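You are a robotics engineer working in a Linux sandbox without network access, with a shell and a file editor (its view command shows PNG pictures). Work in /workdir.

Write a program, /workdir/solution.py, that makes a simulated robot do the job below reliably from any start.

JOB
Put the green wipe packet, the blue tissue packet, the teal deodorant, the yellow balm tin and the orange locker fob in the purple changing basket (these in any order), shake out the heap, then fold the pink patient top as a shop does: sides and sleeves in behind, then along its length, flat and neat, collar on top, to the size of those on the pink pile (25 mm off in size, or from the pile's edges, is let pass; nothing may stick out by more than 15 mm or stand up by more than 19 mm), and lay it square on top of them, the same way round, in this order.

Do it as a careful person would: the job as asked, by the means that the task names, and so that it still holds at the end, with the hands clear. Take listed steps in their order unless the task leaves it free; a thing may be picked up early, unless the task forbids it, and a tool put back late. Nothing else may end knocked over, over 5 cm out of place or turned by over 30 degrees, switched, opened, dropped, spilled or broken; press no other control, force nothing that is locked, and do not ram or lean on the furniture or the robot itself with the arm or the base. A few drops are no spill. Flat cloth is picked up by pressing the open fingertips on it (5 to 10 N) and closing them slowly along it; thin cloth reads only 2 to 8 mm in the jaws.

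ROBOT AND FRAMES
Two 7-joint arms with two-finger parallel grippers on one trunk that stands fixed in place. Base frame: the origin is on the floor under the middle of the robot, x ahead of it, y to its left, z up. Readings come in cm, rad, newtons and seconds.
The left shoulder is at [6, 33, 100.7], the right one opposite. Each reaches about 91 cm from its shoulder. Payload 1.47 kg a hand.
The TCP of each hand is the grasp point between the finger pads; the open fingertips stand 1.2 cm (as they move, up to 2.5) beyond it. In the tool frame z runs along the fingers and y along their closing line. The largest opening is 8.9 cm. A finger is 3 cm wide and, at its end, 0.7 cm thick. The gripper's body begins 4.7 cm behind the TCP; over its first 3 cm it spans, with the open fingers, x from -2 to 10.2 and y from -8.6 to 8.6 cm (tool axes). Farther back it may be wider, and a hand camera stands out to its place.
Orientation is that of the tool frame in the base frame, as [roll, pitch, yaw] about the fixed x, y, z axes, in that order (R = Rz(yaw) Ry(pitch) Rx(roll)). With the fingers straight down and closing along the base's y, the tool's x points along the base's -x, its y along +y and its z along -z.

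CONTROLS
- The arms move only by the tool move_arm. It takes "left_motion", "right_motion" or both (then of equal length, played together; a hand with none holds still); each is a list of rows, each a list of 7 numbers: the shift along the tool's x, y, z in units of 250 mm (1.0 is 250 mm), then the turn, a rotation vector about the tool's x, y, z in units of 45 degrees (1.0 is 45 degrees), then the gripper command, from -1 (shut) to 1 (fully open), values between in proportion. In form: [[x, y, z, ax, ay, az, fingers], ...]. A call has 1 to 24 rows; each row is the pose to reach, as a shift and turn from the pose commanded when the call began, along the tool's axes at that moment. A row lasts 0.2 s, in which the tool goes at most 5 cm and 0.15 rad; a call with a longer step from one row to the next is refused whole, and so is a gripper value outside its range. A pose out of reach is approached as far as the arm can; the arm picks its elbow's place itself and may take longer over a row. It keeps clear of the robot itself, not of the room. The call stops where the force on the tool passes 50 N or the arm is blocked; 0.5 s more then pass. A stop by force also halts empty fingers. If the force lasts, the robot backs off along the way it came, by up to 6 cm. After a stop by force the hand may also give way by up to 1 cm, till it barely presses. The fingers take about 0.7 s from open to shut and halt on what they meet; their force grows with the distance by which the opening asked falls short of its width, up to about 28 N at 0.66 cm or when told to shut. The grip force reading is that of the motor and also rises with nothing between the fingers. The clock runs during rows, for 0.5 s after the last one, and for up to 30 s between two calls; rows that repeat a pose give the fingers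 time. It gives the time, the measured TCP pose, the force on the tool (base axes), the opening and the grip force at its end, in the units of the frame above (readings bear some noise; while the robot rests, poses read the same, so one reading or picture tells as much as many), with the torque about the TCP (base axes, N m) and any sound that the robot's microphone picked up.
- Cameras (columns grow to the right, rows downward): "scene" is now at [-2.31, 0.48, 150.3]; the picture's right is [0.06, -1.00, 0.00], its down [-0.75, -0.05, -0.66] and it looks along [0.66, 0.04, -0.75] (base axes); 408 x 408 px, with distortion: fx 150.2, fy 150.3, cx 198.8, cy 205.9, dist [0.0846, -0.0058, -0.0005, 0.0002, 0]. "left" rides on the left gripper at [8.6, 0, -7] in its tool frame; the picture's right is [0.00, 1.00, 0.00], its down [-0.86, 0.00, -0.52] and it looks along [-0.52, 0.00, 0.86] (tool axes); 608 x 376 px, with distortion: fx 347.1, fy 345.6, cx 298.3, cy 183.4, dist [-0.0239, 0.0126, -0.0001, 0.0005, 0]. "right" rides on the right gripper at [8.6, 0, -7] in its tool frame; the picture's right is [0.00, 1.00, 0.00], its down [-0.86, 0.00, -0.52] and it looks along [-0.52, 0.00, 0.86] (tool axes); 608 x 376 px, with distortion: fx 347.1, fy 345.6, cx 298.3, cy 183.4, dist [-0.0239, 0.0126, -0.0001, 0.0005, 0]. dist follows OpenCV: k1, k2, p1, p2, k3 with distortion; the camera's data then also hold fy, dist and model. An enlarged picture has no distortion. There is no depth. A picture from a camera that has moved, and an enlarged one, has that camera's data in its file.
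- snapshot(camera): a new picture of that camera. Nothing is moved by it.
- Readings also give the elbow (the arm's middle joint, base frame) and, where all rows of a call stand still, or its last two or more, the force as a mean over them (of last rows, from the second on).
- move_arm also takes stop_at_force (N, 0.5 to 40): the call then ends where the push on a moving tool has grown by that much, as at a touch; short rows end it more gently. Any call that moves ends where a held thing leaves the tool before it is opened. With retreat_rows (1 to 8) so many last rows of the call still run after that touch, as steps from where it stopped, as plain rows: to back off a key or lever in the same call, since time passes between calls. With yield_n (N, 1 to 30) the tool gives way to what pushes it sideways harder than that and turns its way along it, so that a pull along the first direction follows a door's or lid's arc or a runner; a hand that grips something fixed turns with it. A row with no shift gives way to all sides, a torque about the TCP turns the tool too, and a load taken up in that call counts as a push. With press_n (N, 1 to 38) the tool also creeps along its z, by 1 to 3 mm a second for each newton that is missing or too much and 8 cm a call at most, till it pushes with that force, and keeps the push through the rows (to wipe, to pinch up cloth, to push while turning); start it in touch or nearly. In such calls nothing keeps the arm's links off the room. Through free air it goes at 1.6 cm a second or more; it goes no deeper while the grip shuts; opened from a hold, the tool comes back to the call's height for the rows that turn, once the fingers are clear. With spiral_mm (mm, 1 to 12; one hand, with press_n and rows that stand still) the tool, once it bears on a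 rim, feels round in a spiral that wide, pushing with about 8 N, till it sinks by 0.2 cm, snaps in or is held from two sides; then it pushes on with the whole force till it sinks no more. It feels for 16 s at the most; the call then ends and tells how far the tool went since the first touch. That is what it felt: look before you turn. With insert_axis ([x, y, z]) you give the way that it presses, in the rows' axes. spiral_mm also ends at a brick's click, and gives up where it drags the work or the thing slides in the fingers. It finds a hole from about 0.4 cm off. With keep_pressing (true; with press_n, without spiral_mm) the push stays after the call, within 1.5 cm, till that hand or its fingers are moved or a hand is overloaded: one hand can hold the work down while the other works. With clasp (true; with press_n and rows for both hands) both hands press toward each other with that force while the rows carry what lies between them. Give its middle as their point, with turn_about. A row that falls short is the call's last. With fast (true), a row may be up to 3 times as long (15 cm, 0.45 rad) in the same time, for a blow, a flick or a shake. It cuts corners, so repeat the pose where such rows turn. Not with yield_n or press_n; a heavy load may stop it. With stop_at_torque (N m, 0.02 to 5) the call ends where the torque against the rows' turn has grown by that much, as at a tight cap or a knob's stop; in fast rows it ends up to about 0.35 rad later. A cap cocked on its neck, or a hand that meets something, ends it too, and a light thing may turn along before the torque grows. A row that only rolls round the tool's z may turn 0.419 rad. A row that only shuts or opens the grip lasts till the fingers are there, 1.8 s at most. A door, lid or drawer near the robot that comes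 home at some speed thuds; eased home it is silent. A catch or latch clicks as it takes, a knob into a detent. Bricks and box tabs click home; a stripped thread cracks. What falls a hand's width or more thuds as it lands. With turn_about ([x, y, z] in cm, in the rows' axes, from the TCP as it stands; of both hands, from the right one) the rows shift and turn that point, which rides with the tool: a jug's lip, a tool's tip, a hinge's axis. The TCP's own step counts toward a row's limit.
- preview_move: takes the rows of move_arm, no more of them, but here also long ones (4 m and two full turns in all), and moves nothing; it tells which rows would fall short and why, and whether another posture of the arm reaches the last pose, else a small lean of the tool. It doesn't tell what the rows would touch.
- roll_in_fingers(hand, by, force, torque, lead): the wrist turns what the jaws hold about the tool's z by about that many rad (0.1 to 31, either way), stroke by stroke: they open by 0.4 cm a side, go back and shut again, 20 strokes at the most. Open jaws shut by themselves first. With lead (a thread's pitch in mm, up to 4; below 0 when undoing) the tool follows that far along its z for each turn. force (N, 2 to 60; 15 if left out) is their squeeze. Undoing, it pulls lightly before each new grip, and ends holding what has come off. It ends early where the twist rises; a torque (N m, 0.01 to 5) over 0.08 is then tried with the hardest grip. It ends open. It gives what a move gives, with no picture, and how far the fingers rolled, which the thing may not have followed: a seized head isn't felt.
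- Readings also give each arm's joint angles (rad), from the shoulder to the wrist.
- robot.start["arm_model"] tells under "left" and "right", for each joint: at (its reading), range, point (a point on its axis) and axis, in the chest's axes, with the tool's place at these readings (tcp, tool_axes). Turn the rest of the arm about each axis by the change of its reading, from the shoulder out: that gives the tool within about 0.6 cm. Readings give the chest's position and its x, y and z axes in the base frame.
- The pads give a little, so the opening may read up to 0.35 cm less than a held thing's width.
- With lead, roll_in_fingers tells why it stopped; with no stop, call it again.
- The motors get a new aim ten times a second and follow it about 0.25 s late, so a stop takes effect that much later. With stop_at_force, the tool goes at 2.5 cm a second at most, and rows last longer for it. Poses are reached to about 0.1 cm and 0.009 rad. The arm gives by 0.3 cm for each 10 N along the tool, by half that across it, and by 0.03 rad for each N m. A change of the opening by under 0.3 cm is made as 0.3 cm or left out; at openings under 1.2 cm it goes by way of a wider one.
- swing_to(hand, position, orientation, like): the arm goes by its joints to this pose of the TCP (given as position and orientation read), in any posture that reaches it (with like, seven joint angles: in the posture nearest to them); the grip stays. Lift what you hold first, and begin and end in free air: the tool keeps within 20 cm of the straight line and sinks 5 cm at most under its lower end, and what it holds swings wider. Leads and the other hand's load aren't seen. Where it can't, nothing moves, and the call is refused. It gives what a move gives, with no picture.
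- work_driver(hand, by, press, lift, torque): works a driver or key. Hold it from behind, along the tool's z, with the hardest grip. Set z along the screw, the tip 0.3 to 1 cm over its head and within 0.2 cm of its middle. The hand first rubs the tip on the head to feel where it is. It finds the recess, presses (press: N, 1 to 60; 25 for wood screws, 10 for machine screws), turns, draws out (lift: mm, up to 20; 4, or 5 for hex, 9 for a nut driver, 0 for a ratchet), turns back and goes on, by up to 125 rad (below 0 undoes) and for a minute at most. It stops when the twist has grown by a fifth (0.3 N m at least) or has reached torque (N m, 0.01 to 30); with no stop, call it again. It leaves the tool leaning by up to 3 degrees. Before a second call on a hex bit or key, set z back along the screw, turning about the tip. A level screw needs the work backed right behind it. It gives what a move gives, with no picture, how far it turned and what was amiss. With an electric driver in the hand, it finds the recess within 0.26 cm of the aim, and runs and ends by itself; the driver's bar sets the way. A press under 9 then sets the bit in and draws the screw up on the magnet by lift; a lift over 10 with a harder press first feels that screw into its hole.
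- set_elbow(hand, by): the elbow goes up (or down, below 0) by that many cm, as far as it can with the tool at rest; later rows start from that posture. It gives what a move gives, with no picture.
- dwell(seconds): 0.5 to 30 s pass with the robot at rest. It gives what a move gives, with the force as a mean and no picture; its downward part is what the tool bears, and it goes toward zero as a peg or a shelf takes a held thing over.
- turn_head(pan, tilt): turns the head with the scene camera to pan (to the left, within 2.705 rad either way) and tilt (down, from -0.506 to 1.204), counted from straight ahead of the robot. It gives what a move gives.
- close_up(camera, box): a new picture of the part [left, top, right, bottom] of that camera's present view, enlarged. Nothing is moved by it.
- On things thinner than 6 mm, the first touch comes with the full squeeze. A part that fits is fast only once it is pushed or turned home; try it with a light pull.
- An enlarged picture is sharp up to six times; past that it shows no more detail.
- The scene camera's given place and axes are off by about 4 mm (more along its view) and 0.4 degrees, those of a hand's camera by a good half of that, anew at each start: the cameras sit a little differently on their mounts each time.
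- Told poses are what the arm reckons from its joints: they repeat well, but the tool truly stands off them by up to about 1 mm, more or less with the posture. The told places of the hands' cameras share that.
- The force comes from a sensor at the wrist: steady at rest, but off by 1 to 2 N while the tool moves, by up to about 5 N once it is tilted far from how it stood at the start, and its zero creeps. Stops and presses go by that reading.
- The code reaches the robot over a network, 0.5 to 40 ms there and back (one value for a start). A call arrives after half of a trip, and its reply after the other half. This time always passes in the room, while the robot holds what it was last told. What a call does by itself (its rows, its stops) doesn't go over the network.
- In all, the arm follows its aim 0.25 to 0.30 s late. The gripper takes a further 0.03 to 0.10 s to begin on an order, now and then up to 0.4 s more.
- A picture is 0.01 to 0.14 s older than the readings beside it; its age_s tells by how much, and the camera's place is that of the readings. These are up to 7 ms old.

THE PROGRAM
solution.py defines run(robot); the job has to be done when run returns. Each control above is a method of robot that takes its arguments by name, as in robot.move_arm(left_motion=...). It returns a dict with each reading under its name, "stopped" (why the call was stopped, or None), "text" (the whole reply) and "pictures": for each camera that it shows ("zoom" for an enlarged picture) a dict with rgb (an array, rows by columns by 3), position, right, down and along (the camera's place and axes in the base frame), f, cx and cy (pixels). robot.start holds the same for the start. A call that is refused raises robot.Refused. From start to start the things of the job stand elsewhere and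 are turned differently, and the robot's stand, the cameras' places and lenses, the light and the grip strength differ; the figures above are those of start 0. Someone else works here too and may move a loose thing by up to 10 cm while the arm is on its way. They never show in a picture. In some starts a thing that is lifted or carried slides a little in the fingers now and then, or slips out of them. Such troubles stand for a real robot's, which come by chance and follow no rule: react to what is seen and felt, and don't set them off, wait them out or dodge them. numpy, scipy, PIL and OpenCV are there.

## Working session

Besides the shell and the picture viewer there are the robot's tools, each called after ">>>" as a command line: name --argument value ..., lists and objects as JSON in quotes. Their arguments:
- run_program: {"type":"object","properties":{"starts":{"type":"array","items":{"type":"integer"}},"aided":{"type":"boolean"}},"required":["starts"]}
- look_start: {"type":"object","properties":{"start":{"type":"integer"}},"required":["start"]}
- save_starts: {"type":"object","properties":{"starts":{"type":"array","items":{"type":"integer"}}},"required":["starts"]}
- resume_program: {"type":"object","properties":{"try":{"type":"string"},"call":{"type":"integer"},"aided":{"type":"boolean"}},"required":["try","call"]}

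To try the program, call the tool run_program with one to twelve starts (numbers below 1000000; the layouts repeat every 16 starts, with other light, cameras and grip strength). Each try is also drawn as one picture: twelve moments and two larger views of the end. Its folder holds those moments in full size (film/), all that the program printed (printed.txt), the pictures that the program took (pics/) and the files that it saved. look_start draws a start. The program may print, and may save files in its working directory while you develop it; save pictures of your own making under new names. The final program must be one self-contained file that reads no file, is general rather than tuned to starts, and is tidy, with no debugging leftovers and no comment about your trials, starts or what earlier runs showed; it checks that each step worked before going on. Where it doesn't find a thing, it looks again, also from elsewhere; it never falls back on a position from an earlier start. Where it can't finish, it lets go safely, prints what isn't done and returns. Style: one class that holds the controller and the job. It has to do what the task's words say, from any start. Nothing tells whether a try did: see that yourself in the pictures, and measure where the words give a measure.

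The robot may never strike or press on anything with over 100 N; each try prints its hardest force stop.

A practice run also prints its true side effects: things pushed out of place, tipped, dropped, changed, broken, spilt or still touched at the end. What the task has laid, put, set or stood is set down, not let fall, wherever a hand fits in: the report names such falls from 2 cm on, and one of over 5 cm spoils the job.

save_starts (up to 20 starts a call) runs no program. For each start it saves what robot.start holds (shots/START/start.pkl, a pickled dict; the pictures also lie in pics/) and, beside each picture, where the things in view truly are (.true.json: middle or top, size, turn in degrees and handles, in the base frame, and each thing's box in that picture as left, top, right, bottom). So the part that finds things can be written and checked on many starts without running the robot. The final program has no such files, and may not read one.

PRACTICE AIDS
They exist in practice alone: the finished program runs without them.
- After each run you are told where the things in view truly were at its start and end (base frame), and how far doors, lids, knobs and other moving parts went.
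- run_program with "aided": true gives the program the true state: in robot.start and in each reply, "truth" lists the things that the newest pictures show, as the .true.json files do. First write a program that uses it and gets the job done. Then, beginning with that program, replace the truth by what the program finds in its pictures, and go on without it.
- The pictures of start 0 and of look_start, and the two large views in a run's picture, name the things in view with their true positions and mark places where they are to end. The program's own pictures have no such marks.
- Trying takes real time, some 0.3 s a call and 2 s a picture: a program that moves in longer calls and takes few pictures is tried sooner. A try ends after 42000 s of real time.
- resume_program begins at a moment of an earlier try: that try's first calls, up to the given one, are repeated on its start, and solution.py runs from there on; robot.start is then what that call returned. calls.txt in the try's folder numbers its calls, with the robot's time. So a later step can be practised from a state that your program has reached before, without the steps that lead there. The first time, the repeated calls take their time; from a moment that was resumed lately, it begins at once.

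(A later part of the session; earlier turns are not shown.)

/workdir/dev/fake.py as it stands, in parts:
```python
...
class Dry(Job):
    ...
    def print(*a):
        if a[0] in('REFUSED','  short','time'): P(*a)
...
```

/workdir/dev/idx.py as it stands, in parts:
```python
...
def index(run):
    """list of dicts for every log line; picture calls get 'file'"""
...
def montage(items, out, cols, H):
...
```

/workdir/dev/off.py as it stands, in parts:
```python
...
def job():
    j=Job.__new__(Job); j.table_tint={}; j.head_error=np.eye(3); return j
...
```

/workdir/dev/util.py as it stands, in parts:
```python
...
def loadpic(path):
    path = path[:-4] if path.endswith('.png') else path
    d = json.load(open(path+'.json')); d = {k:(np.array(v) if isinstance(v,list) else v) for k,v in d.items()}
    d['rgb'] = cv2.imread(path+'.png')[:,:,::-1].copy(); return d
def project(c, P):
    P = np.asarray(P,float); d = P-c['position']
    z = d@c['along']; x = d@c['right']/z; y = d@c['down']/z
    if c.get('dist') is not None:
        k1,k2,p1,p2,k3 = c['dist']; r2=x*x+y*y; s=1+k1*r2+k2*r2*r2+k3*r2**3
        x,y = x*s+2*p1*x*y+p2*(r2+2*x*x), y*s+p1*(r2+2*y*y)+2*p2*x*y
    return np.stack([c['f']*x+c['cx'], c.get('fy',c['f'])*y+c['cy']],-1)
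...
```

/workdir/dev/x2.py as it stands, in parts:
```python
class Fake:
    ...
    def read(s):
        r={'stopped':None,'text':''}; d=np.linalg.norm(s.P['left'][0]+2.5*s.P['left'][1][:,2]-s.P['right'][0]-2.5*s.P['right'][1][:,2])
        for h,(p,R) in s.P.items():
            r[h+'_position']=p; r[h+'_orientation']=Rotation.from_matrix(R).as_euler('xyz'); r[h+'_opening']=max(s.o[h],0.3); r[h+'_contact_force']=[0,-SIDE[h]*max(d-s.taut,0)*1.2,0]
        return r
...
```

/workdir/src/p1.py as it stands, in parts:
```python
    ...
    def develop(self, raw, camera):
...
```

View /tmp/a.png

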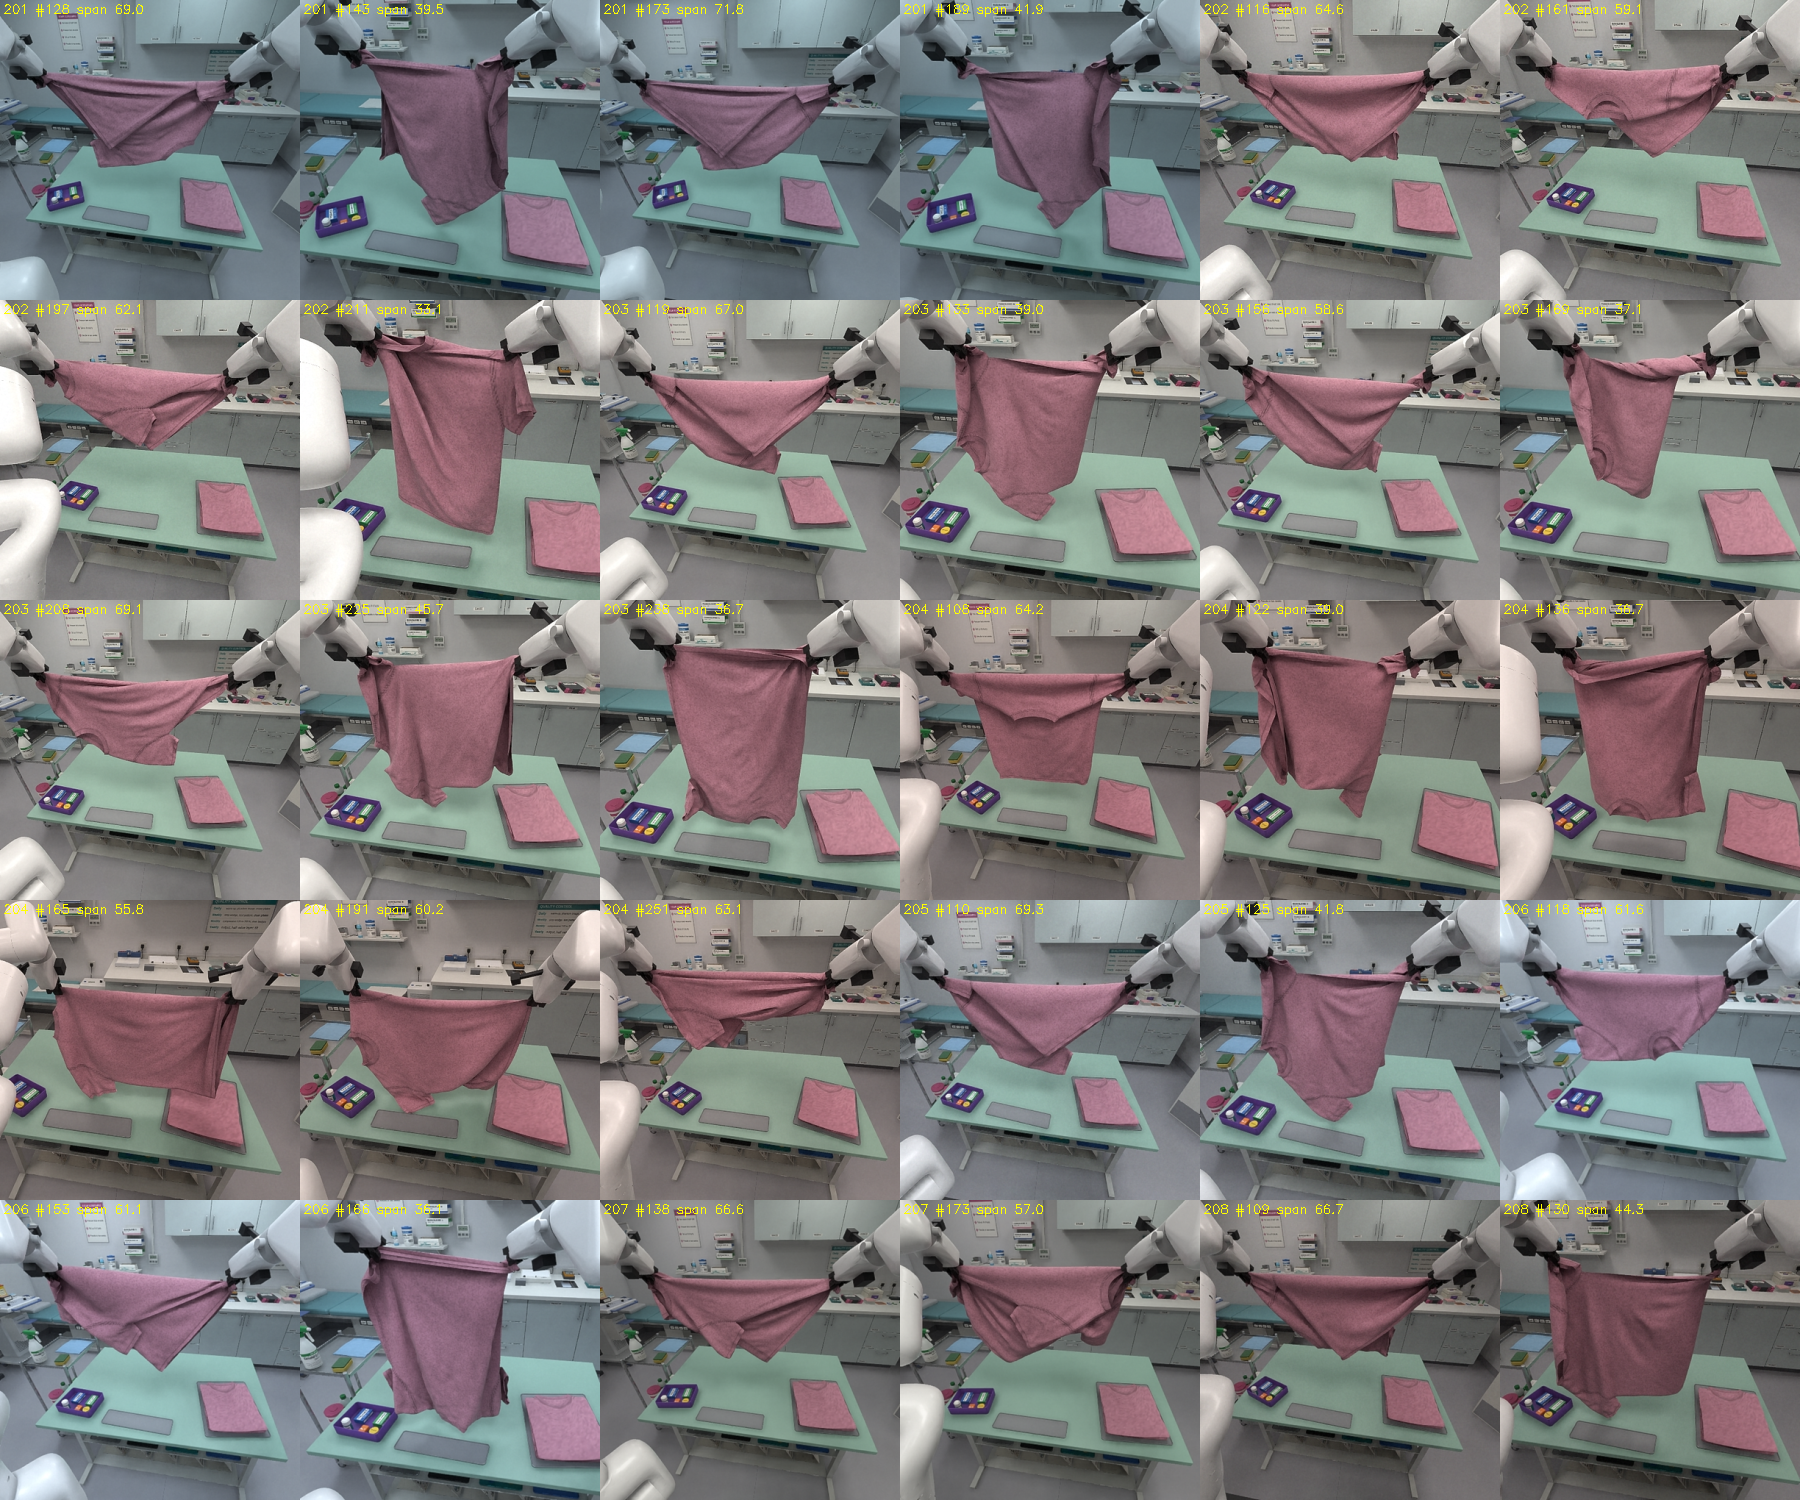

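View /tmp/b.png

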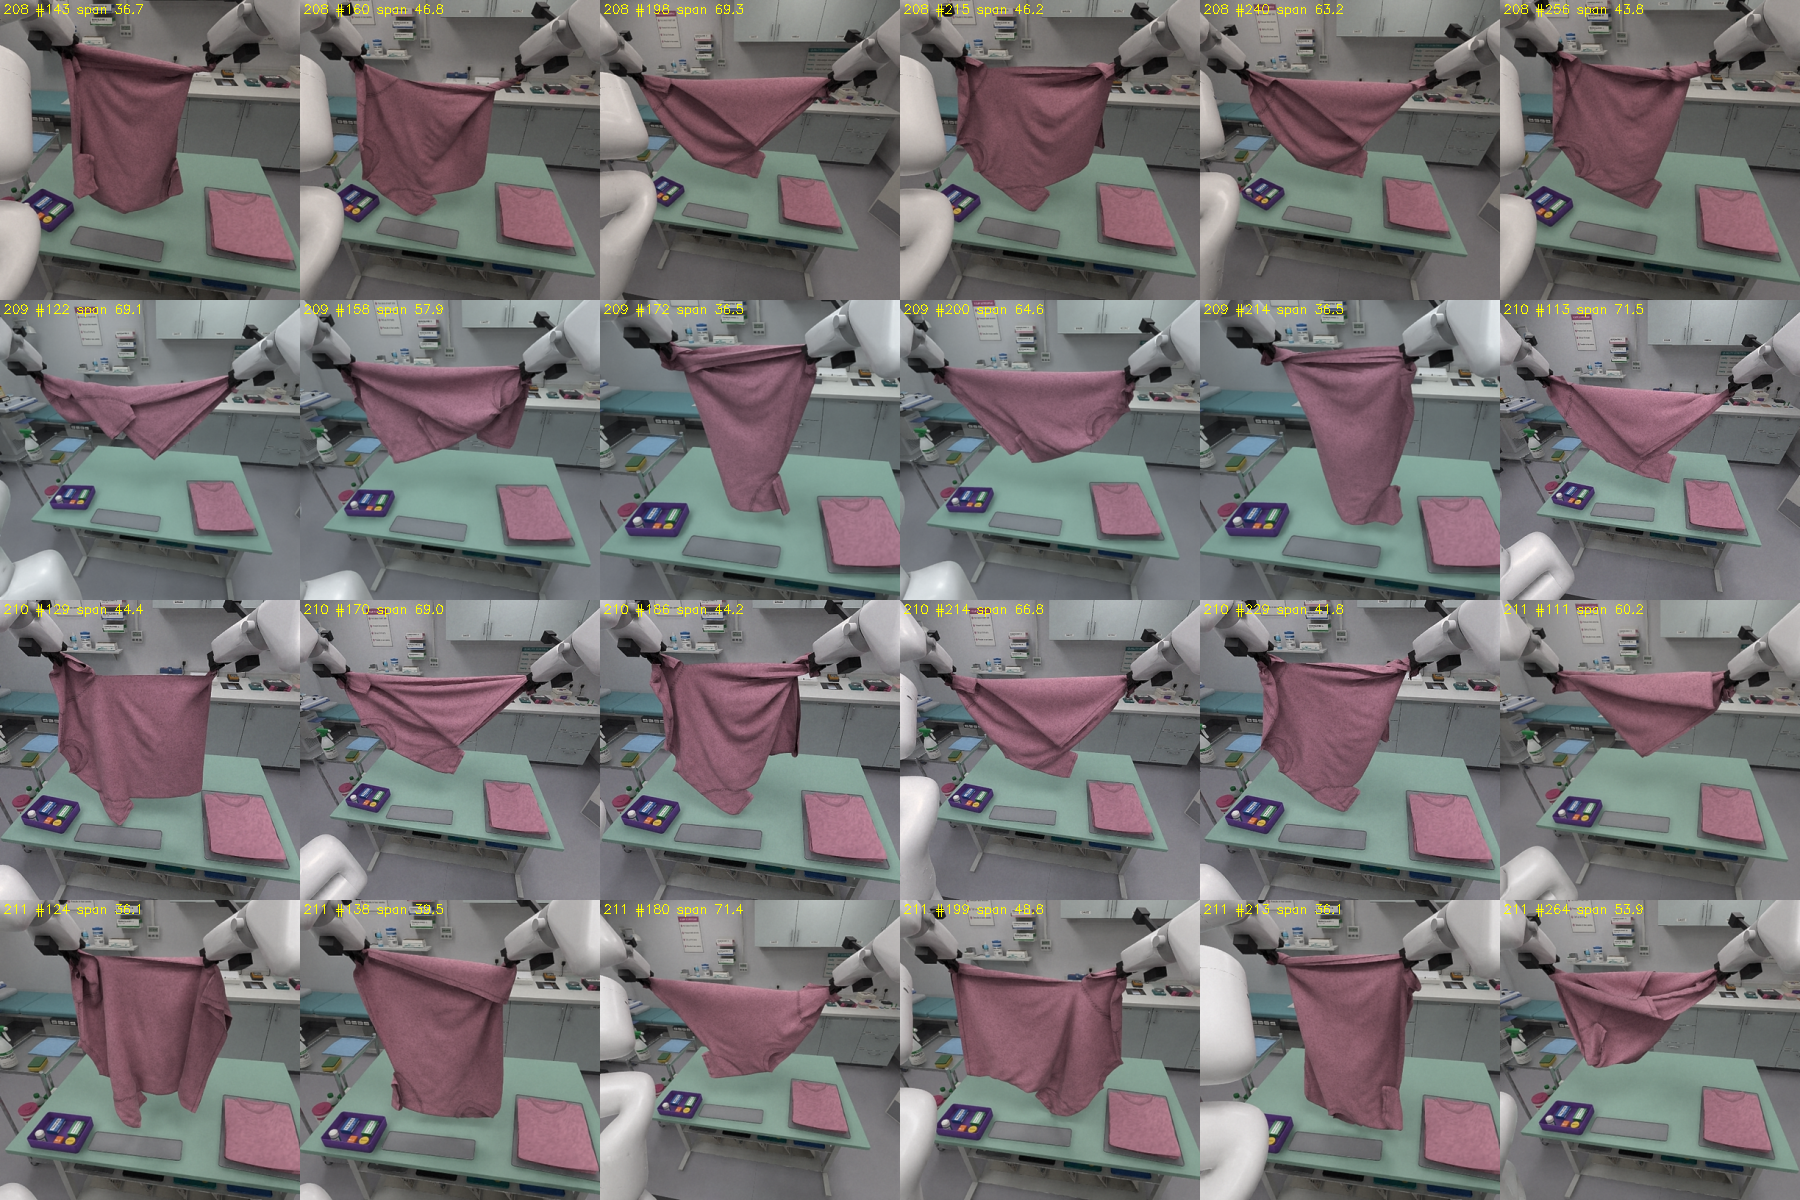

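```bash
cd /workdir; show(){ sed 's/ TRUTH {[^}]*}//; s/ STATE.*//' runs/016_start$1/log.txt | awk -v a=$2 -v b=$3 '/^#/{n=substr($1,2)+0} n>=a && n<=b' | cut -c1-420; }; echo 205; show 205 126 133; echo 204; show 204 205 208; echo 211; show 211 232 234; echo 208; grep -n 'force\|stop' runs/016_start208/log.txt | sed 's/ TRUTH {[^}]*}//' | cut -c1-500 | head -8
```

```text
205
#126 3536s move_arm t 218.3 late 0.9 | l [86.7  4.4 91.8] F [-0.5  0.  -0.2] o 0.44 j [ 0.1  1.1  0.2  0.9 -1.4 -0.   1.2] | r [ 83.5 -24.3  94.5] F [0.5 0.7 0.3] o 0.68 j [-0.   0.8  0.2  1.2 -0.3  0.6  0.1] 
#127 3557s move_arm t 219.4 late 0.2 | l [86.8  1.9 85.3] F [-0.2 -0.1 -0.2] o 0.44 j [ 0.2  1.3  0.2  0.7 -1.4 -0.   1.1] | r [ 83.9 -24.9  89.3] F [0.2 0.6 0.3] o 0.68 j [-0.   0.9  0.2  1.2 -0.3  0.6  0.1] 
#128 3593s move_arm t 221.4 late 1.3 | l [86.8  1.8 85.3] F [ 0.  -0.2  0.1] o 3.44 j [ 0.2  1.3  0.2  0.7 -1.4 -0.   1.1] 
#129 3626s move_arm t 223.3 late 1.0 | l [81.   4.  90.3] F [-0.3 -0.1 -0.2] o 3.44 j [ 0.1  0.9  0.2  1.1 -2.3  0.   2.1] 
#130 3690s move_arm t 227.0 late 0.8 | l [ 49.8  47.8 101.3] F [ 0.3  0.5 -0.4] o 5.96 j [ 0.5  0.6 -1.2  1.5 -2.5 -1.3  2.7] 
#131 3690s close_up
tip [70.  -1.1] [74.2  0.5] [75.4  1.4]
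#132 3736s move_arm t 229.7 late -0.6 | l [66.7 17.5 91.3] F [ 0.1 -0.1 -0.3] o 5.96 j [ 0.4  1.2 -1.1  0.5 -2.1 -1.4  3. ] left hand out of reach, approached as far as the arm can: row 8 (row 8: the arm is stretched; short by 1.1 cm and 0.017 rad)
pinch left [75.4  1.4] 5.96
#133 3759s move_arm t 231.0 late 0.6 | l [66.7 17.5 91.3] F [ 0.1 -0.1 -0.3] o 3.44 j [ 0.4  1.2 -1.1  0.5 -2.1 -1.4  3. ] 
204
#205 6460s move_arm t 398.0 late 1.5 | r [77.7 -5.  78.3] F [-0.2  0.5  0. ] o 0.41 j [ 0.5  1.  -0.2  1.1 -0.   0.6  0.5] 
pinch right [77.6 -5. ] 0.41
#206 6524s move_arm t 400.7 late 0.2 | l [56.3 -0.5 88.1] F [ 0.2  0.4 -0.3] o 5.96 j [-1.5 -0.7  2.   1.9  0.7  0.6  0.2] left hand out of reach, approached as far as the arm can: row 7 (row 7: the arm would meet the other arm; short by 1.0 cm and 0.017 rad)
pinch left [57.8 -5. ] 5.96
#207 6544s move_arm t 401.7 late 0.3 | l [56.3 -0.5 88.1] F [ 0.   0.5 -0.4] o 3.44 j [-1.5 -0.7  2.   1.9  0.7  0.6  0.2] 
#208 6584s move_arm t 403.5 late 0.9 | l [53.6 -0.5 96.5] F [ 0.3 -0.1 -0.2] o 3.44 j [-1.3 -0.6  1.8  1.9  0.5  0.8  0.3] 
211
#232 7313s move_arm t 446.8 late 1.1 | l [79.2  5.5 87.8] F [0.  0.  0.5] o 5.97 j [-2.4 -0.9  2.6  1.5 -0.1  0.1  0.6] left hand out of reach, approached as far as the arm can: row 6 (row 6: the arm would meet the other arm; short by 3.0 cm and 0.052 rad)
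pinch left [81.   3.1] 5.97
#233 7327s move_arm t 447.9 late 0.4 | l [79.2  5.5 87.7] F [-0.3 -0.2  0.5] o 3.48 j [-2.4 -0.9  2.6  1.5 -0.1  0.1  0.6] 
#234 7340s move_arm t 449.0 late 0.2 | l [74.2  5.5 94.5] F [-0.3 -0.6  0.8] o 3.48 j [-2.2 -0.6  2.5  1.7 -0.1  0.2  0.6] 
208
28:#22 43s move_arm t 31.9 late 0.7 | l [64.7 59.9 79.7] F [-0.5 -0.1  0.9] o 3.0 j [-0.5  0.7 -0.   1.5  0.1  0.8 -0.9] stopped in row 1 (left hand): the force on the tool changed by as much as was asked; the commanded pose now lies on the row's line, as far along as the tool got
44:#35 67s move_arm t 48.6 late 0.8 | l [67.7 48.  77.2] F [-0.3  0.   0.8] o 4.21 j [-0.4  0.7  0.1  1.6  0.   0.7 -0.6] stopped in row 1 (left hand): the force on the tool changed by as much as was asked; the commanded pose now lies on the row's line, as far along as the tool got
60:#48 90s move_arm t 65.7 late 0.8 | l [70.7 56.4 77.1] F [-0.7 -0.4  1. ] o 4.43 j [-0.5  0.9  0.2  1.3 -0.1  0.8 -0.7] stopped in row 1 (left hand): the force on the tool changed by as much as was asked; the commanded pose now lies on the row's line, as far along as the tool got
76:#61 117s move_arm t 83.0 late 0.9 | l [61.  49.5 77. ] F [-0.4 -0.4  0.8] o 3.56 j [-0.7  0.6  0.4  1.9 -0.2  0.6 -0.6] stopped in row 1 (left hand): the force on the tool changed by as much as was asked; the commanded pose now lies on the row's line, as far along as the tool got
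92:#74 145s move_arm t 102.1 late 0.9 | l [62.6 54.5 77.2] F [ 0.  -0.5  1.4] o 3.0 j [-0.9  0.7  0.6  1.8 -0.5  0.7 -0.5] stopped in row 1 (left hand): the force on the tool changed by as much as was asked; the commanded pose now lies on the row's line, as far along as the tool got
154:#115 3003s move_arm t 198.7 late 0.2 | l [ 71.1 -13.8  79.2] F [-1.9  0.8  3.9] o 5.97 j [-2.1 -1.3  2.3  1.   1.2  0.6 -0.5] stops so far: 1, the hardest at 61 N stopped in row 17 (left hand): the force on the tool passed its limit at 61 N (the readings are from after the stop); the commanded pose is now the measured one
156:#116 3021s move_arm t 199.7 late 0.3 | l [ 71.1 -13.8  79.2] F [-1.4  0.1  2.3] o 3.48 j [-2.1 -1.3  2.3  1.   1.2  0.6 -0.5] stops so far: 1, the hardest at 61 N
157:#117 3042s move_arm t 200.7 late 0.1 | l [ 68.1 -11.7  87.1] F [-0.9 -0.1  2.3] o 3.48 j [-1.9 -1.   2.3  1.3  1.1  0.7 -0.6] stops so far: 1, the hardest at 61 N
```

```bash
cd /workdir; show(){ sed 's/ TRUTH {[^}]*}//; s/ STATE.*//; s/ j \[[^]]*\]//g' runs/016_start$1/log.txt | awk -v a=$2 -v b=$3 '/^#/{n=substr($1,2)+0} n>=a && n<=b' | cut -c1-260; }; echo 201; show 201 91 95; echo 207; show 207 102 106; echo 202; show 202 124 126; echo 206; show 206 126 128;  echo 207; show 207 146 148; echo 209; show 209 130 132; ls runs/016_start200/pics | grep png | tail -3
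```

```text
201
#91 1592s move_arm t 134.4 late 0.2 | r [69.9 -5.6 78.2] F [ 0.2  0.4 -0.2] o 0.68 
pinch right [69.4 -5.9] 0.68
== hang after call 91 t 134.4
#92 1666s move_arm t 136.9 late 0.2 | l [ 74.   34.1 107.5] F [ 0.2 -0.3 -0.5] o 1.08 | r [ 70.2   4.2 117.4] F [ 0.3  0.4 -0.5] o 0.68 
#93 1700s move_arm t 138.2 late 0.6 | l [ 74.   34.1 107.6] F [ 0.2 -0.2 -0.4] o 8.87 
#94 1742s move_arm t 140.4 late -0.1 | l [ 49.8  52.1 107.8] F [-0.2 -0.4 -0.4] o 8.87 | r [ 65.1  10.3 140.9] F [0.1 0.2 0.2] o 0.0 stopped in row 7 (right hand): the held thing left the tool; the commanded pose is now the measured one
#95 1762s move_arm t 143.6 late 0.1 | r [ 65.1  10.3 140.8] F [0.3 0.4 0.1] o 0.0 
Starting over: the top is not in the fingers.
207
#102 1465s move_arm t 152.5 late 0.2 | r [71.6 -0.4 77.8] F [ 0.2 -0.1  0.1] o 0.72 
pinch right [71.1 -0.6] 0.72
== hang after call 102 t 152.5
#103 1517s move_arm t 155.7 late 0.9 | l [ 73.9  34.  107.5] F [-0.3 -0.1 -0.6] o 0.32 | r [ 70.3   4.1 117.2] F [-0.3 -0.4 -1. ] o 0.72 
#104 1544s move_arm t 157.2 late 0.8 | l [ 74.   34.  107.4] F [0.  0.2 0. ] o 8.84 
#105 1582s move_arm t 159.6 late 0.1 | l [ 41.9  58.1 107.7] F [ 0.2 -0.4  0.1] o 8.84 | r [ 63.7  12.2 148.2] F [ 0.  -0.2 -2. ] o 0.72 
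#106 1621s move_arm t 161.5 late -1.2 | r [ 63.9  12.3 143.1] F [-1.8 -0.9  1.3] o 0.0 stopped in row 6 (right hand): the held thing left the tool; the commanded pose is now the measured one
Starting over: the top is not in the fingers.
202
#124 3532s move_arm t 223.9 late 0.9 | l [71.3 -4.7 78.5] F [ 0.2  0.5 -0.2] o 0.77 
pinch left [70.8 -4.5] 0.77
== hold_up after call 124 t 223.9
#125 3643s move_arm t 228.5 late 0.3 | l [ 62.3  38.4 141.9] F [0.5 2.6 1.1] o 0.59 | r [ 61.9   2.7 141.3] F [ 0.9 -1.   0.9] o 0.0 stopped in row 19 (right hand): the held thing left the tool; the commanded pose is now the measured one
#126 3655s move_arm t 229.3 late 0.1 | l [ 62.2  39.6 141.9] F [0.5 2.4 0.9] o 0.59 | r [ 61.9   1.6 141.2] F [ 0.8 -1.4  1.1] o 0.0 
Starting over: the top is not in the fingers.
== hang after call 126 t 229.3
206
#126 3345s move_arm t 229.9 late 0.0 | l [74.1  1.  77.8] F [ 0.3  0.5 -0.5] o 0.64 
pinch left [73.7  1.3] 0.64
== hold_up after call 126 t 229.9
#127 3422s move_arm t 234.1 late 0.1 | l [ 62.2  36.9 141.6] F [ -1.5 -34.1  -4.1] o 1.12 | r [ 61.2   7.6 140.9] F [ 0.8 32.5  3.9] o 0.44 
#128 3442s move_arm t 235.3 late 0.5 | l [ 62.1  41.4 141.5] F [-0.1  0.3 -1.2] o 0.53 | r [ 62.3   3.8 141.3] F [-1.6 -2.   1.8] o 0.0 stopped in row 1 (right hand): the held thing left the tool; the commanded pose is now the measured one
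Starting over: the top is not in the fingers.
== hang after call 128 t 235.3
207
#146 3665s move_arm t 270.5 late 0.5 | l [71.8 -1.7 77.6] F [-0.1  0.5  0.3] o 0.36 
pinch left [71.3 -1.4] 0.36
== hold_up after call 146 t 270.5
#147 3729s move_arm t 273.9 late -0.7 | l [ 69.2  36.2 120. ] F [-0.5  0.3 -0.6] o 0.36 | r [ 69.2   0.2 120. ] F [ 0.1 -0.4  0.2] o 0.0 stopped in row 14 (right hand): the held thing left the tool; the commanded pose is now the measured one
#148 3741s move_arm t 274.7 late 0.1 | l [ 69.2  37.4 120. ] F [-0.4 -0.2 -0.7] o 0.36 | r [ 69.1  -1.  120. ] F [ 0.8 -0.7  0. ] o 0.0 
Starting over: the top is not in the fingers.
== hang after call 148 t 274.7
209
#130 2853s move_arm t 226.8 late 0.1 | l [73.2  1.5 77.6] F [0.4 0.4 0.1] o 0.36 
pinch left [72.5  1.6] 0.36
== hold_up after call 130 t 226.8
#131 2919s move_arm t 230.3 late -0.6 | l [ 69.5  40.2 120. ] F [ 0.5  0.2 -0.8] o 0.36 | r [ 69.1   4.2 120. ] F [-0.7  0.4 -0.7] o 0.0 stopped in row 14 (right hand): the held thing left the tool; the commanded pose is now the measured one
#132 2929s move_arm t 231.1 late 0.1 | l [ 69.5  41.4 120. ] F [ 0.3 -0.1 -0.6] o 0.36 | r [ 69.   3. 120.] F [-0.3  0.4 -0.4] o 0.0 
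Starting over: the top is not in the fingers.
== hang after call 132 t 231.1
107_zoom.png
110_zoom.png
112_zoom.png
```

```bash
cd /workdir/dev; cat off.py; python3 - <<'EOF'
from idx import *
items=[]
for s in (200,201,203,205,207,209):
    idx=index(f'../runs/016_start{s}')
    z=[d for d in idx if d.get('call')=='close_up']
    items.append((z[2]['file'], f"{s} #{z[2]['n']}"))
montage(items,'/tmp/a.png',6,260)
import cv2
for f,l in items:
    im=cv2.imread(f)[...,::-1].astype(float); L=np.log(im+4); 
    t=np.dstack([L[...,0]-L[...,1],L[...,2]-L[...,1],L[...,1]])
    tab=np.median(t[(t[...,0]<-0.1)&(abs(t[...,1])<0.2)&(t[...,2]>4.4)],0)
    c=(t-tab)[170:240,150:260].reshape(-1,3); c=c[c[:,0]>0.2]
    print(l,tab.round(2),np.percentile(c,[2,50,98],axis=0).round(2).T.tolist())
EOF
```

```text
import sys, importlib.util, subprocess, json, glob, os, re, ast, pickle
sys.path.insert(0,'/workdir/dev')
from util import *
np.set_printoptions(precision=2,suppress=True,linewidth=220)
parts=''.join(open(f).read() for f in sorted(glob.glob('/workdir/src/p*.py'))).replace('#CONSTANTS\n', open('/workdir/src/constants.txt').read())
exec(compile(parts,'job','exec'))
def job():
    j=Job.__new__(Job); j.table_tint={}; j.head_error=np.eye(3); return j
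def pic(j,f):
    cam='left' if 'left' in f else 'right' if 'right' in f else 'scene'
    return j.develop(loadpic(f),cam)
def layout(s):
    T={}
    for f in glob.glob(f'/workdir/shots/{s%16}/pics/*.true.json'):
        for t in json.load(open(f))['things']: T.setdefault(t['name'],t)
    return T
200 #90 [-0.1  -0.19  4.81] [[0.28, 0.56, 0.73], [0.06, 0.2, 0.23], [-1.03, -0.2, 0.12]]
201 #79 [-0.3  -0.02  5.14] [[0.32, 0.53, 0.66], [0.11, 0.19, 0.28], [-1.52, -0.66, -0.32]]
203 #89 [-0.17 -0.1   5.26] [[0.27, 0.51, 0.71], [0.07, 0.18, 0.24], [-1.61, -0.56, -0.23]]
205 #79 [-0.2  -0.05  5.21] [[0.31, 0.52, 0.7], [0.09, 0.19, 0.26], [-1.52, -0.65, -0.32]]
207 #90 [-0.19 -0.1   5.08] [[0.25, 0.53, 0.61], [0.06, 0.19, 0.22], [-1.17, -0.59, -0.35]]
209 #91 [-0.22 -0.06  5.14] [[0.25, 0.52, 0.57], [0.08, 0.19, 0.22], [-1.23, -0.65, -0.35]]
```

View /tmp/a.png

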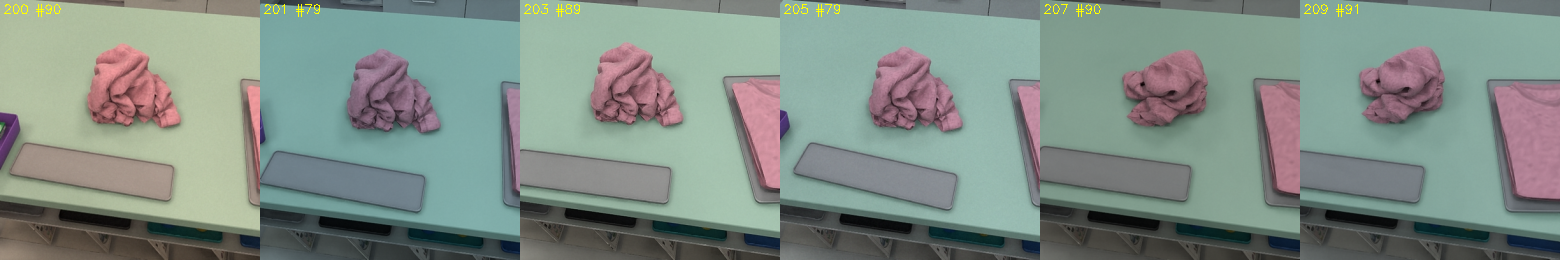

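```bash
cd /workdir/dev; cat util.py | head -40; cat > tips.py <<'EOF'
exec(open('off.py').read())
from idx import *
items=[]; os.makedirs('/tmp/t',exist_ok=True)
for s in map(int,sys.argv[2:]):
    idx=index(f'../runs/{sys.argv[1]}_start{s}'); last=None; stage=''; ln=''
    for d in idx:
        l=d['line']
        if 'file' in d: last=d
        if l.startswith('=='): stage=l.split()[1]
        if l.startswith('length'): ln=l.split()[2]
        if l.startswith('tip') and stage=='hand_over':
            v=[np.array(x.split(),float) for x in re.findall(r'\[(.*?)\]',l)]
            raw=loadpic(last['file']); j=job(); j.table_tint['scene']=0; p=j.develop(raw,'scene')
            im=cv2.imread(last['file']); q=j.project(p,np.array([*v[2],74.5])).astype(int)
            cv2.circle(im,tuple(q.tolist()),4,(0,255,255),1)
            im=np.pad(im,((150,150),(150,150),(0,0)))[q[1]:q[1]+220,q[0]+40:q[0]+260]
            f=f'/tmp/t/{s}_{last["n"]}.png'; cv2.imwrite(f,im); items.append((f,f'{s} #{last["n"]} L{ln}'))
montage(items,'/tmp/a.png',8,220)
EOF
python3 tips.py 016 202 203 206 207 209 210
```

```text
import numpy as np, cv2, json, pickle, glob, os
from scipy.spatial.transform import Rotation as Rot
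def loadpic(path):
    path = path[:-4] if path.endswith('.png') else path
    d = json.load(open(path+'.json')); d = {k:(np.array(v) if isinstance(v,list) else v) for k,v in d.items()}
    d['rgb'] = cv2.imread(path+'.png')[:,:,::-1].copy(); return d
def project(c, P):
    P = np.asarray(P,float); d = P-c['position']
    z = d@c['along']; x = d@c['right']/z; y = d@c['down']/z
    if c.get('dist') is not None:
        k1,k2,p1,p2,k3 = c['dist']; r2=x*x+y*y; s=1+k1*r2+k2*r2*r2+k3*r2**3
        x,y = x*s+2*p1*x*y+p2*(r2+2*x*x), y*s+p1*(r2+2*y*y)+2*p2*x*y
    return np.stack([c['f']*x+c['cx'], c.get('fy',c['f'])*y+c['cy']],-1)
def ray(c, uv):
    uv=np.asarray(uv,float); x=(uv[...,0]-c['cx'])/c['f']; y=(uv[...,1]-c['cy'])/c.get('fy',c['f'])
    if c.get('dist') is not None:
        k1,k2,p1,p2,k3 = c['dist']; x0,y0=x,y
        for _ in range(15):
            r2=x*x+y*y; s=1+k1*r2+k2*r2*r2+k3*r2**3
            x,y=(x0-2*p1*x*y-p2*(r2+2*x*x))/s,(y0-p1*(r2+2*y*y)-2*p2*x*y)/s
    return c['along']+x[...,None]*c['right']+y[...,None]*c['down']
def onplane(c, uv, z):
    d=ray(c,uv); return c['position']+d*((z-c['position'][2])/d[...,2])[...,None]
def ortho(c, z=74.0, x=(35,130), y=(-65,85), s=6, grid=True):
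    xs=x[1]-np.arange(int((x[1]-x[0])*s))/s; ys=y[1]-np.arange(int((y[1]-y[0])*s))/s
    X,Y=np.meshgrid(xs,ys,indexing='ij'); uv=project(c,np.stack([X,Y,X*0+z],-1)).astype(np.float32)
    im=cv2.remap(np.ascontiguousarray(c['rgb'][:,:,::-1]),uv[...,0],uv[...,1],cv2.INTER_LINEAR)
    if grid:
        for gx in range(int(np.ceil(x[0]/10))*10,int(x[1]),10):
            for gy in range(int(np.ceil(y[0]/10))*10,int(y[1]),10):
                cv2.drawMarker(im,(int((y[1]-gy)*s),int((x[1]-gx)*s)),(0,255,255),cv2.MARKER_CROSS,5)
            cv2.putText(im,str(gx),(0,int((x[1]-gx)*s)+4),0,0.4,(0,255,255))
        for gy in range(int(np.ceil(y[0]/10))*10,int(y[1]),10): cv2.putText(im,str(gy),(int((y[1]-gy)*s)-8,12),0,0.4,(0,255,255))
    return im
```

View /tmp/a.png

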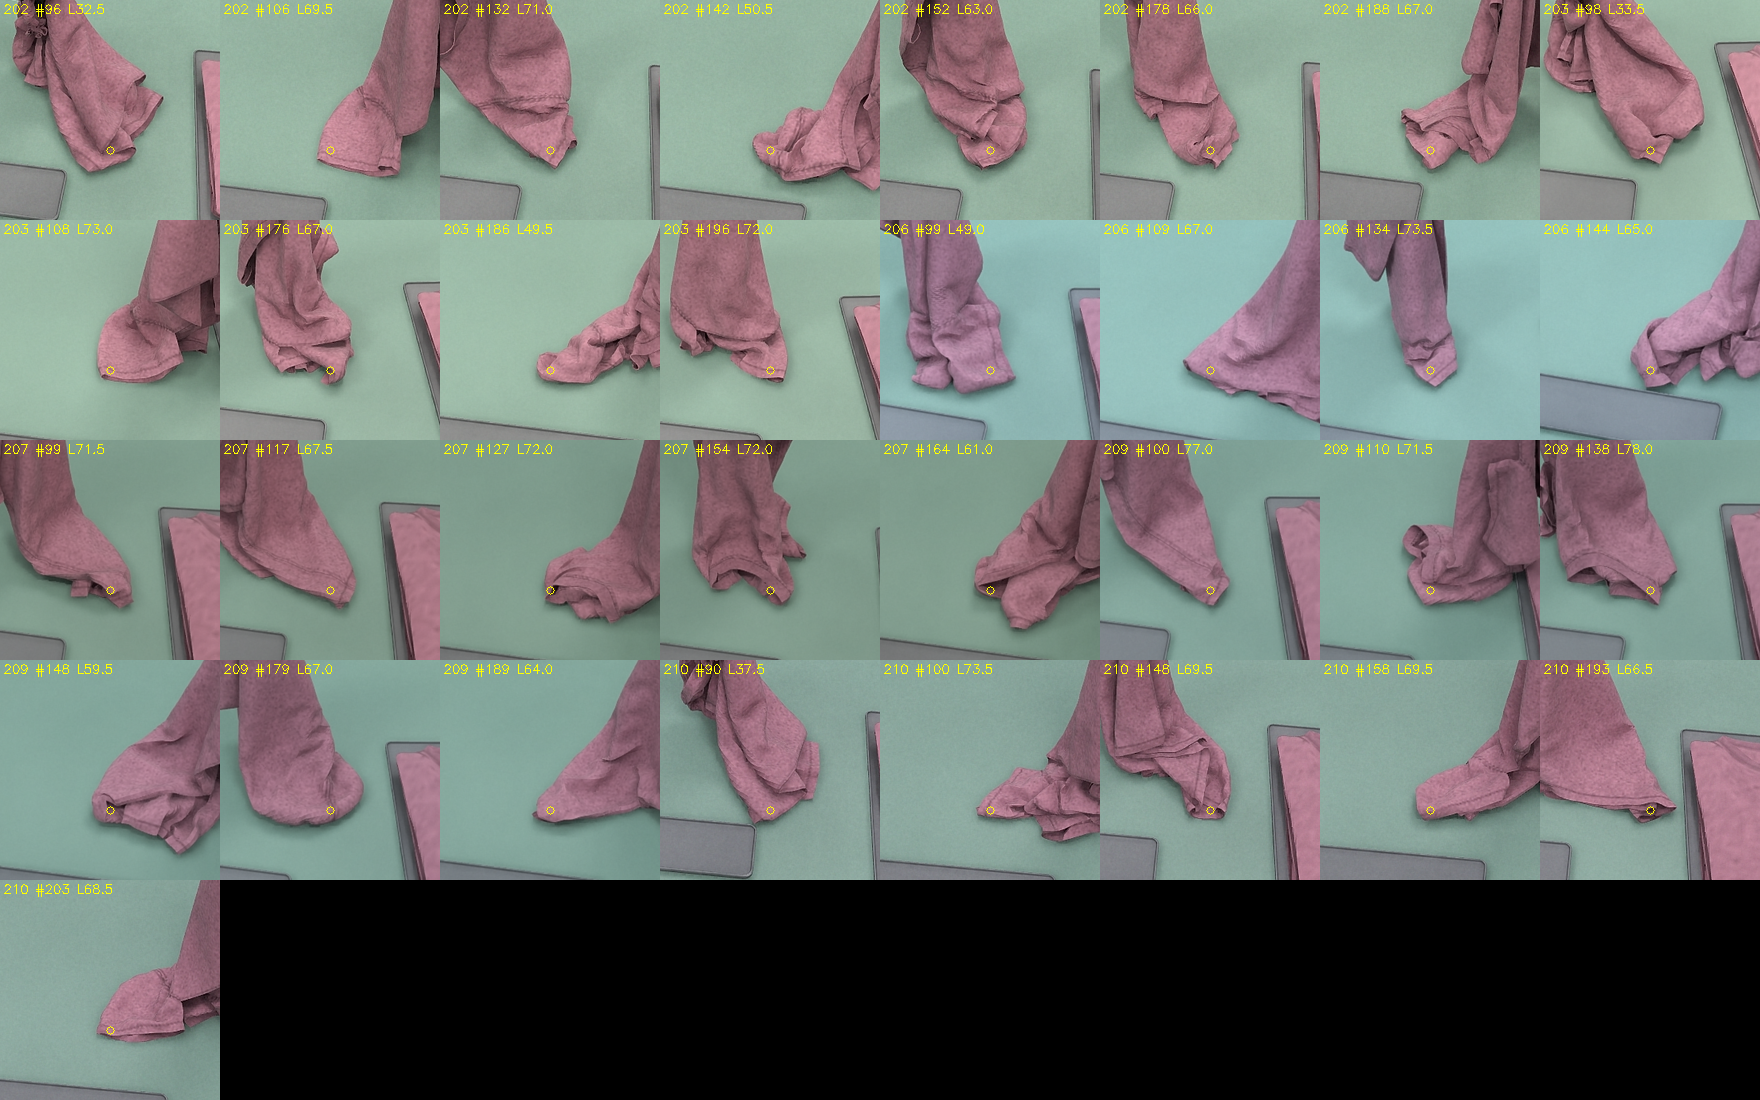

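```bash
cd /workdir/dev; python3 - <<'EOF'
from idx import *
items=[]
for s in range(201,212):
    idx=index(f'../runs/016_start{s}'); pos={}; last=None; out=[]
    for d in idx:
        for h in 'lr':
            if h in d: pos[h]=d[h]
        if 'file' in d: last=d
        if d['line'].startswith('length') and 'truth' in last:
            h=d['line'].split()[1][0]; T=last['truth']; P=np.array(T['own_corners']+[T['neck']])
            dz=pos[h][2]-P[:,2]
            out.append(f"#{last['n']}{h} L{d['line'].split()[2]} {dz.round().astype(int).tolist()}")
            if s in (202,206,207,209): items.append((last['file'],f"{s} #{last['n']}"))
    print(s,' | '.join(out))
import cv2
for k,(f,l) in enumerate(items):
    im=cv2.imread(f); g=f'/tmp/t/h{k}.png'; cv2.imwrite(g,im[:,100:310]); items[k]=(g,l)
montage(items,'/tmp/a.png',11,330)
EOF
```

```text
201 #86l L37.5 [17, 36, 39, 19, 21] | #104l L53.5 [31, 48, 51, 27, 41] | #114r L78.0 [70, 48, 2, 61, 28] | #148l L74.0 [2, 34, 68, 45, 62] | #158r L79.0 [71, 50, 2, 63, 30]
202 #94l L32.5 [14, 33, 35, 3, 19] | #104r L69.5 [39, 2, 31, 63, 47] | #130l L71.0 [74, 51, 4, 68, 36] | #140r L50.5 [1, 39, 56, 0, 29] | #150l L63.0 [67, 47, 3, 54, 22] | #176l L66.0 [68, 48, 3, 55, 23] | #186r L67.0 [4, 37, 68, 40, 57]
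203 #96l L33.5 [17, 35, 37, 21, 20] | #106r L73.0 [36, 3, 46, 66, 61] | #174l L67.0 [69, 42, 0, 66, 36] | #184r L49.5 [2, 33, 52, -3, 32] | #194l L72.0 [71, 48, 1, 62, 30] | #255l L73.5 [39, 2, 54, 73, 68]
204 #86l L37.5 [17, 37, 38, 18, 21] | #96r L69.0 [68, 46, 2, 62, 30] | #218r L14.0 [8, 8, 12, 12, 12] | #228l L54.0 [47, 45, 26, 24, 15] | #238r L62.5 [4, 0, 46, 53, 63]
205 #86l L35.0 [14, 33, 35, 4, 18] | #96r L78.5 [38, 4, 47, 67, 60] | #149r L73.0 [37, 4, 46, 68, 61] | #169r L74.0 [38, 4, 47, 68, 61]
206 #97l L49.0 [24, 20, 44, 43, 40] | #107r L67.0 [47, 69, 63, 2, 32] | #132l L73.5 [58, 68, 45, 19, 11] | #142r L65.0 [40, 2, 51, 71, 64]
207 #97l L71.5 [71, 67, 28, 44, 8] | #115l L67.5 [67, 60, 22, 41, 6] | #125r L72.0 [0, 35, 70, 51, 62] | #152l L72.0 [26, 10, 55, 66, 62] | #162r L61.0 [58, 62, 36, 21, 2]
208 #86l L38.0 [15, 37, 38, 13, 21] | #96r L71.5 [43, 2, 31, 64, 48] | #174l L69.0 [46, 70, 67, 11, 39] | #184r L79.0 [30, 1, 50, 67, 64] | #261l L66.5 [70, 46, 1, 64, 34]
209 #98l L77.0 [70, 66, 28, 43, 10] | #108r L71.5 [1, 33, 68, 48, 61] | #136l L78.0 [26, 8, 60, 68, 70] | #146r L59.5 [59, 64, 35, 21, 2] | #177l L67.0 [35, 3, 43, 64, 58] | #187r L64.0 [52, 66, 47, 9, 12]
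210 #88l L37.5 [16, 35, 38, 5, 21] | #98r L73.5 [45, 3, 52, 74, 68] | #146l L69.5 [74, 51, 3, 66, 35] | #156r L69.5 [3, 33, 67, 48, 62] | #191l L66.5 [47, 70, 66, 4, 36] | #201r L68.5 [32, 2, 48, 64, 59]
211 #88l L39.0 [17, 38, 41, 22, 21] | #98r L60.0 [41, 3, 3, 58, 26] | #155l L71.0 [38, 2, 54, 71, 66] | #165r L78.0 [48, 71, 66, 2, 32] | #244r L26.0 [5, 34, 21, 23, 24] | #254l L60.5 [42, 38, 34, 40, 30]
```

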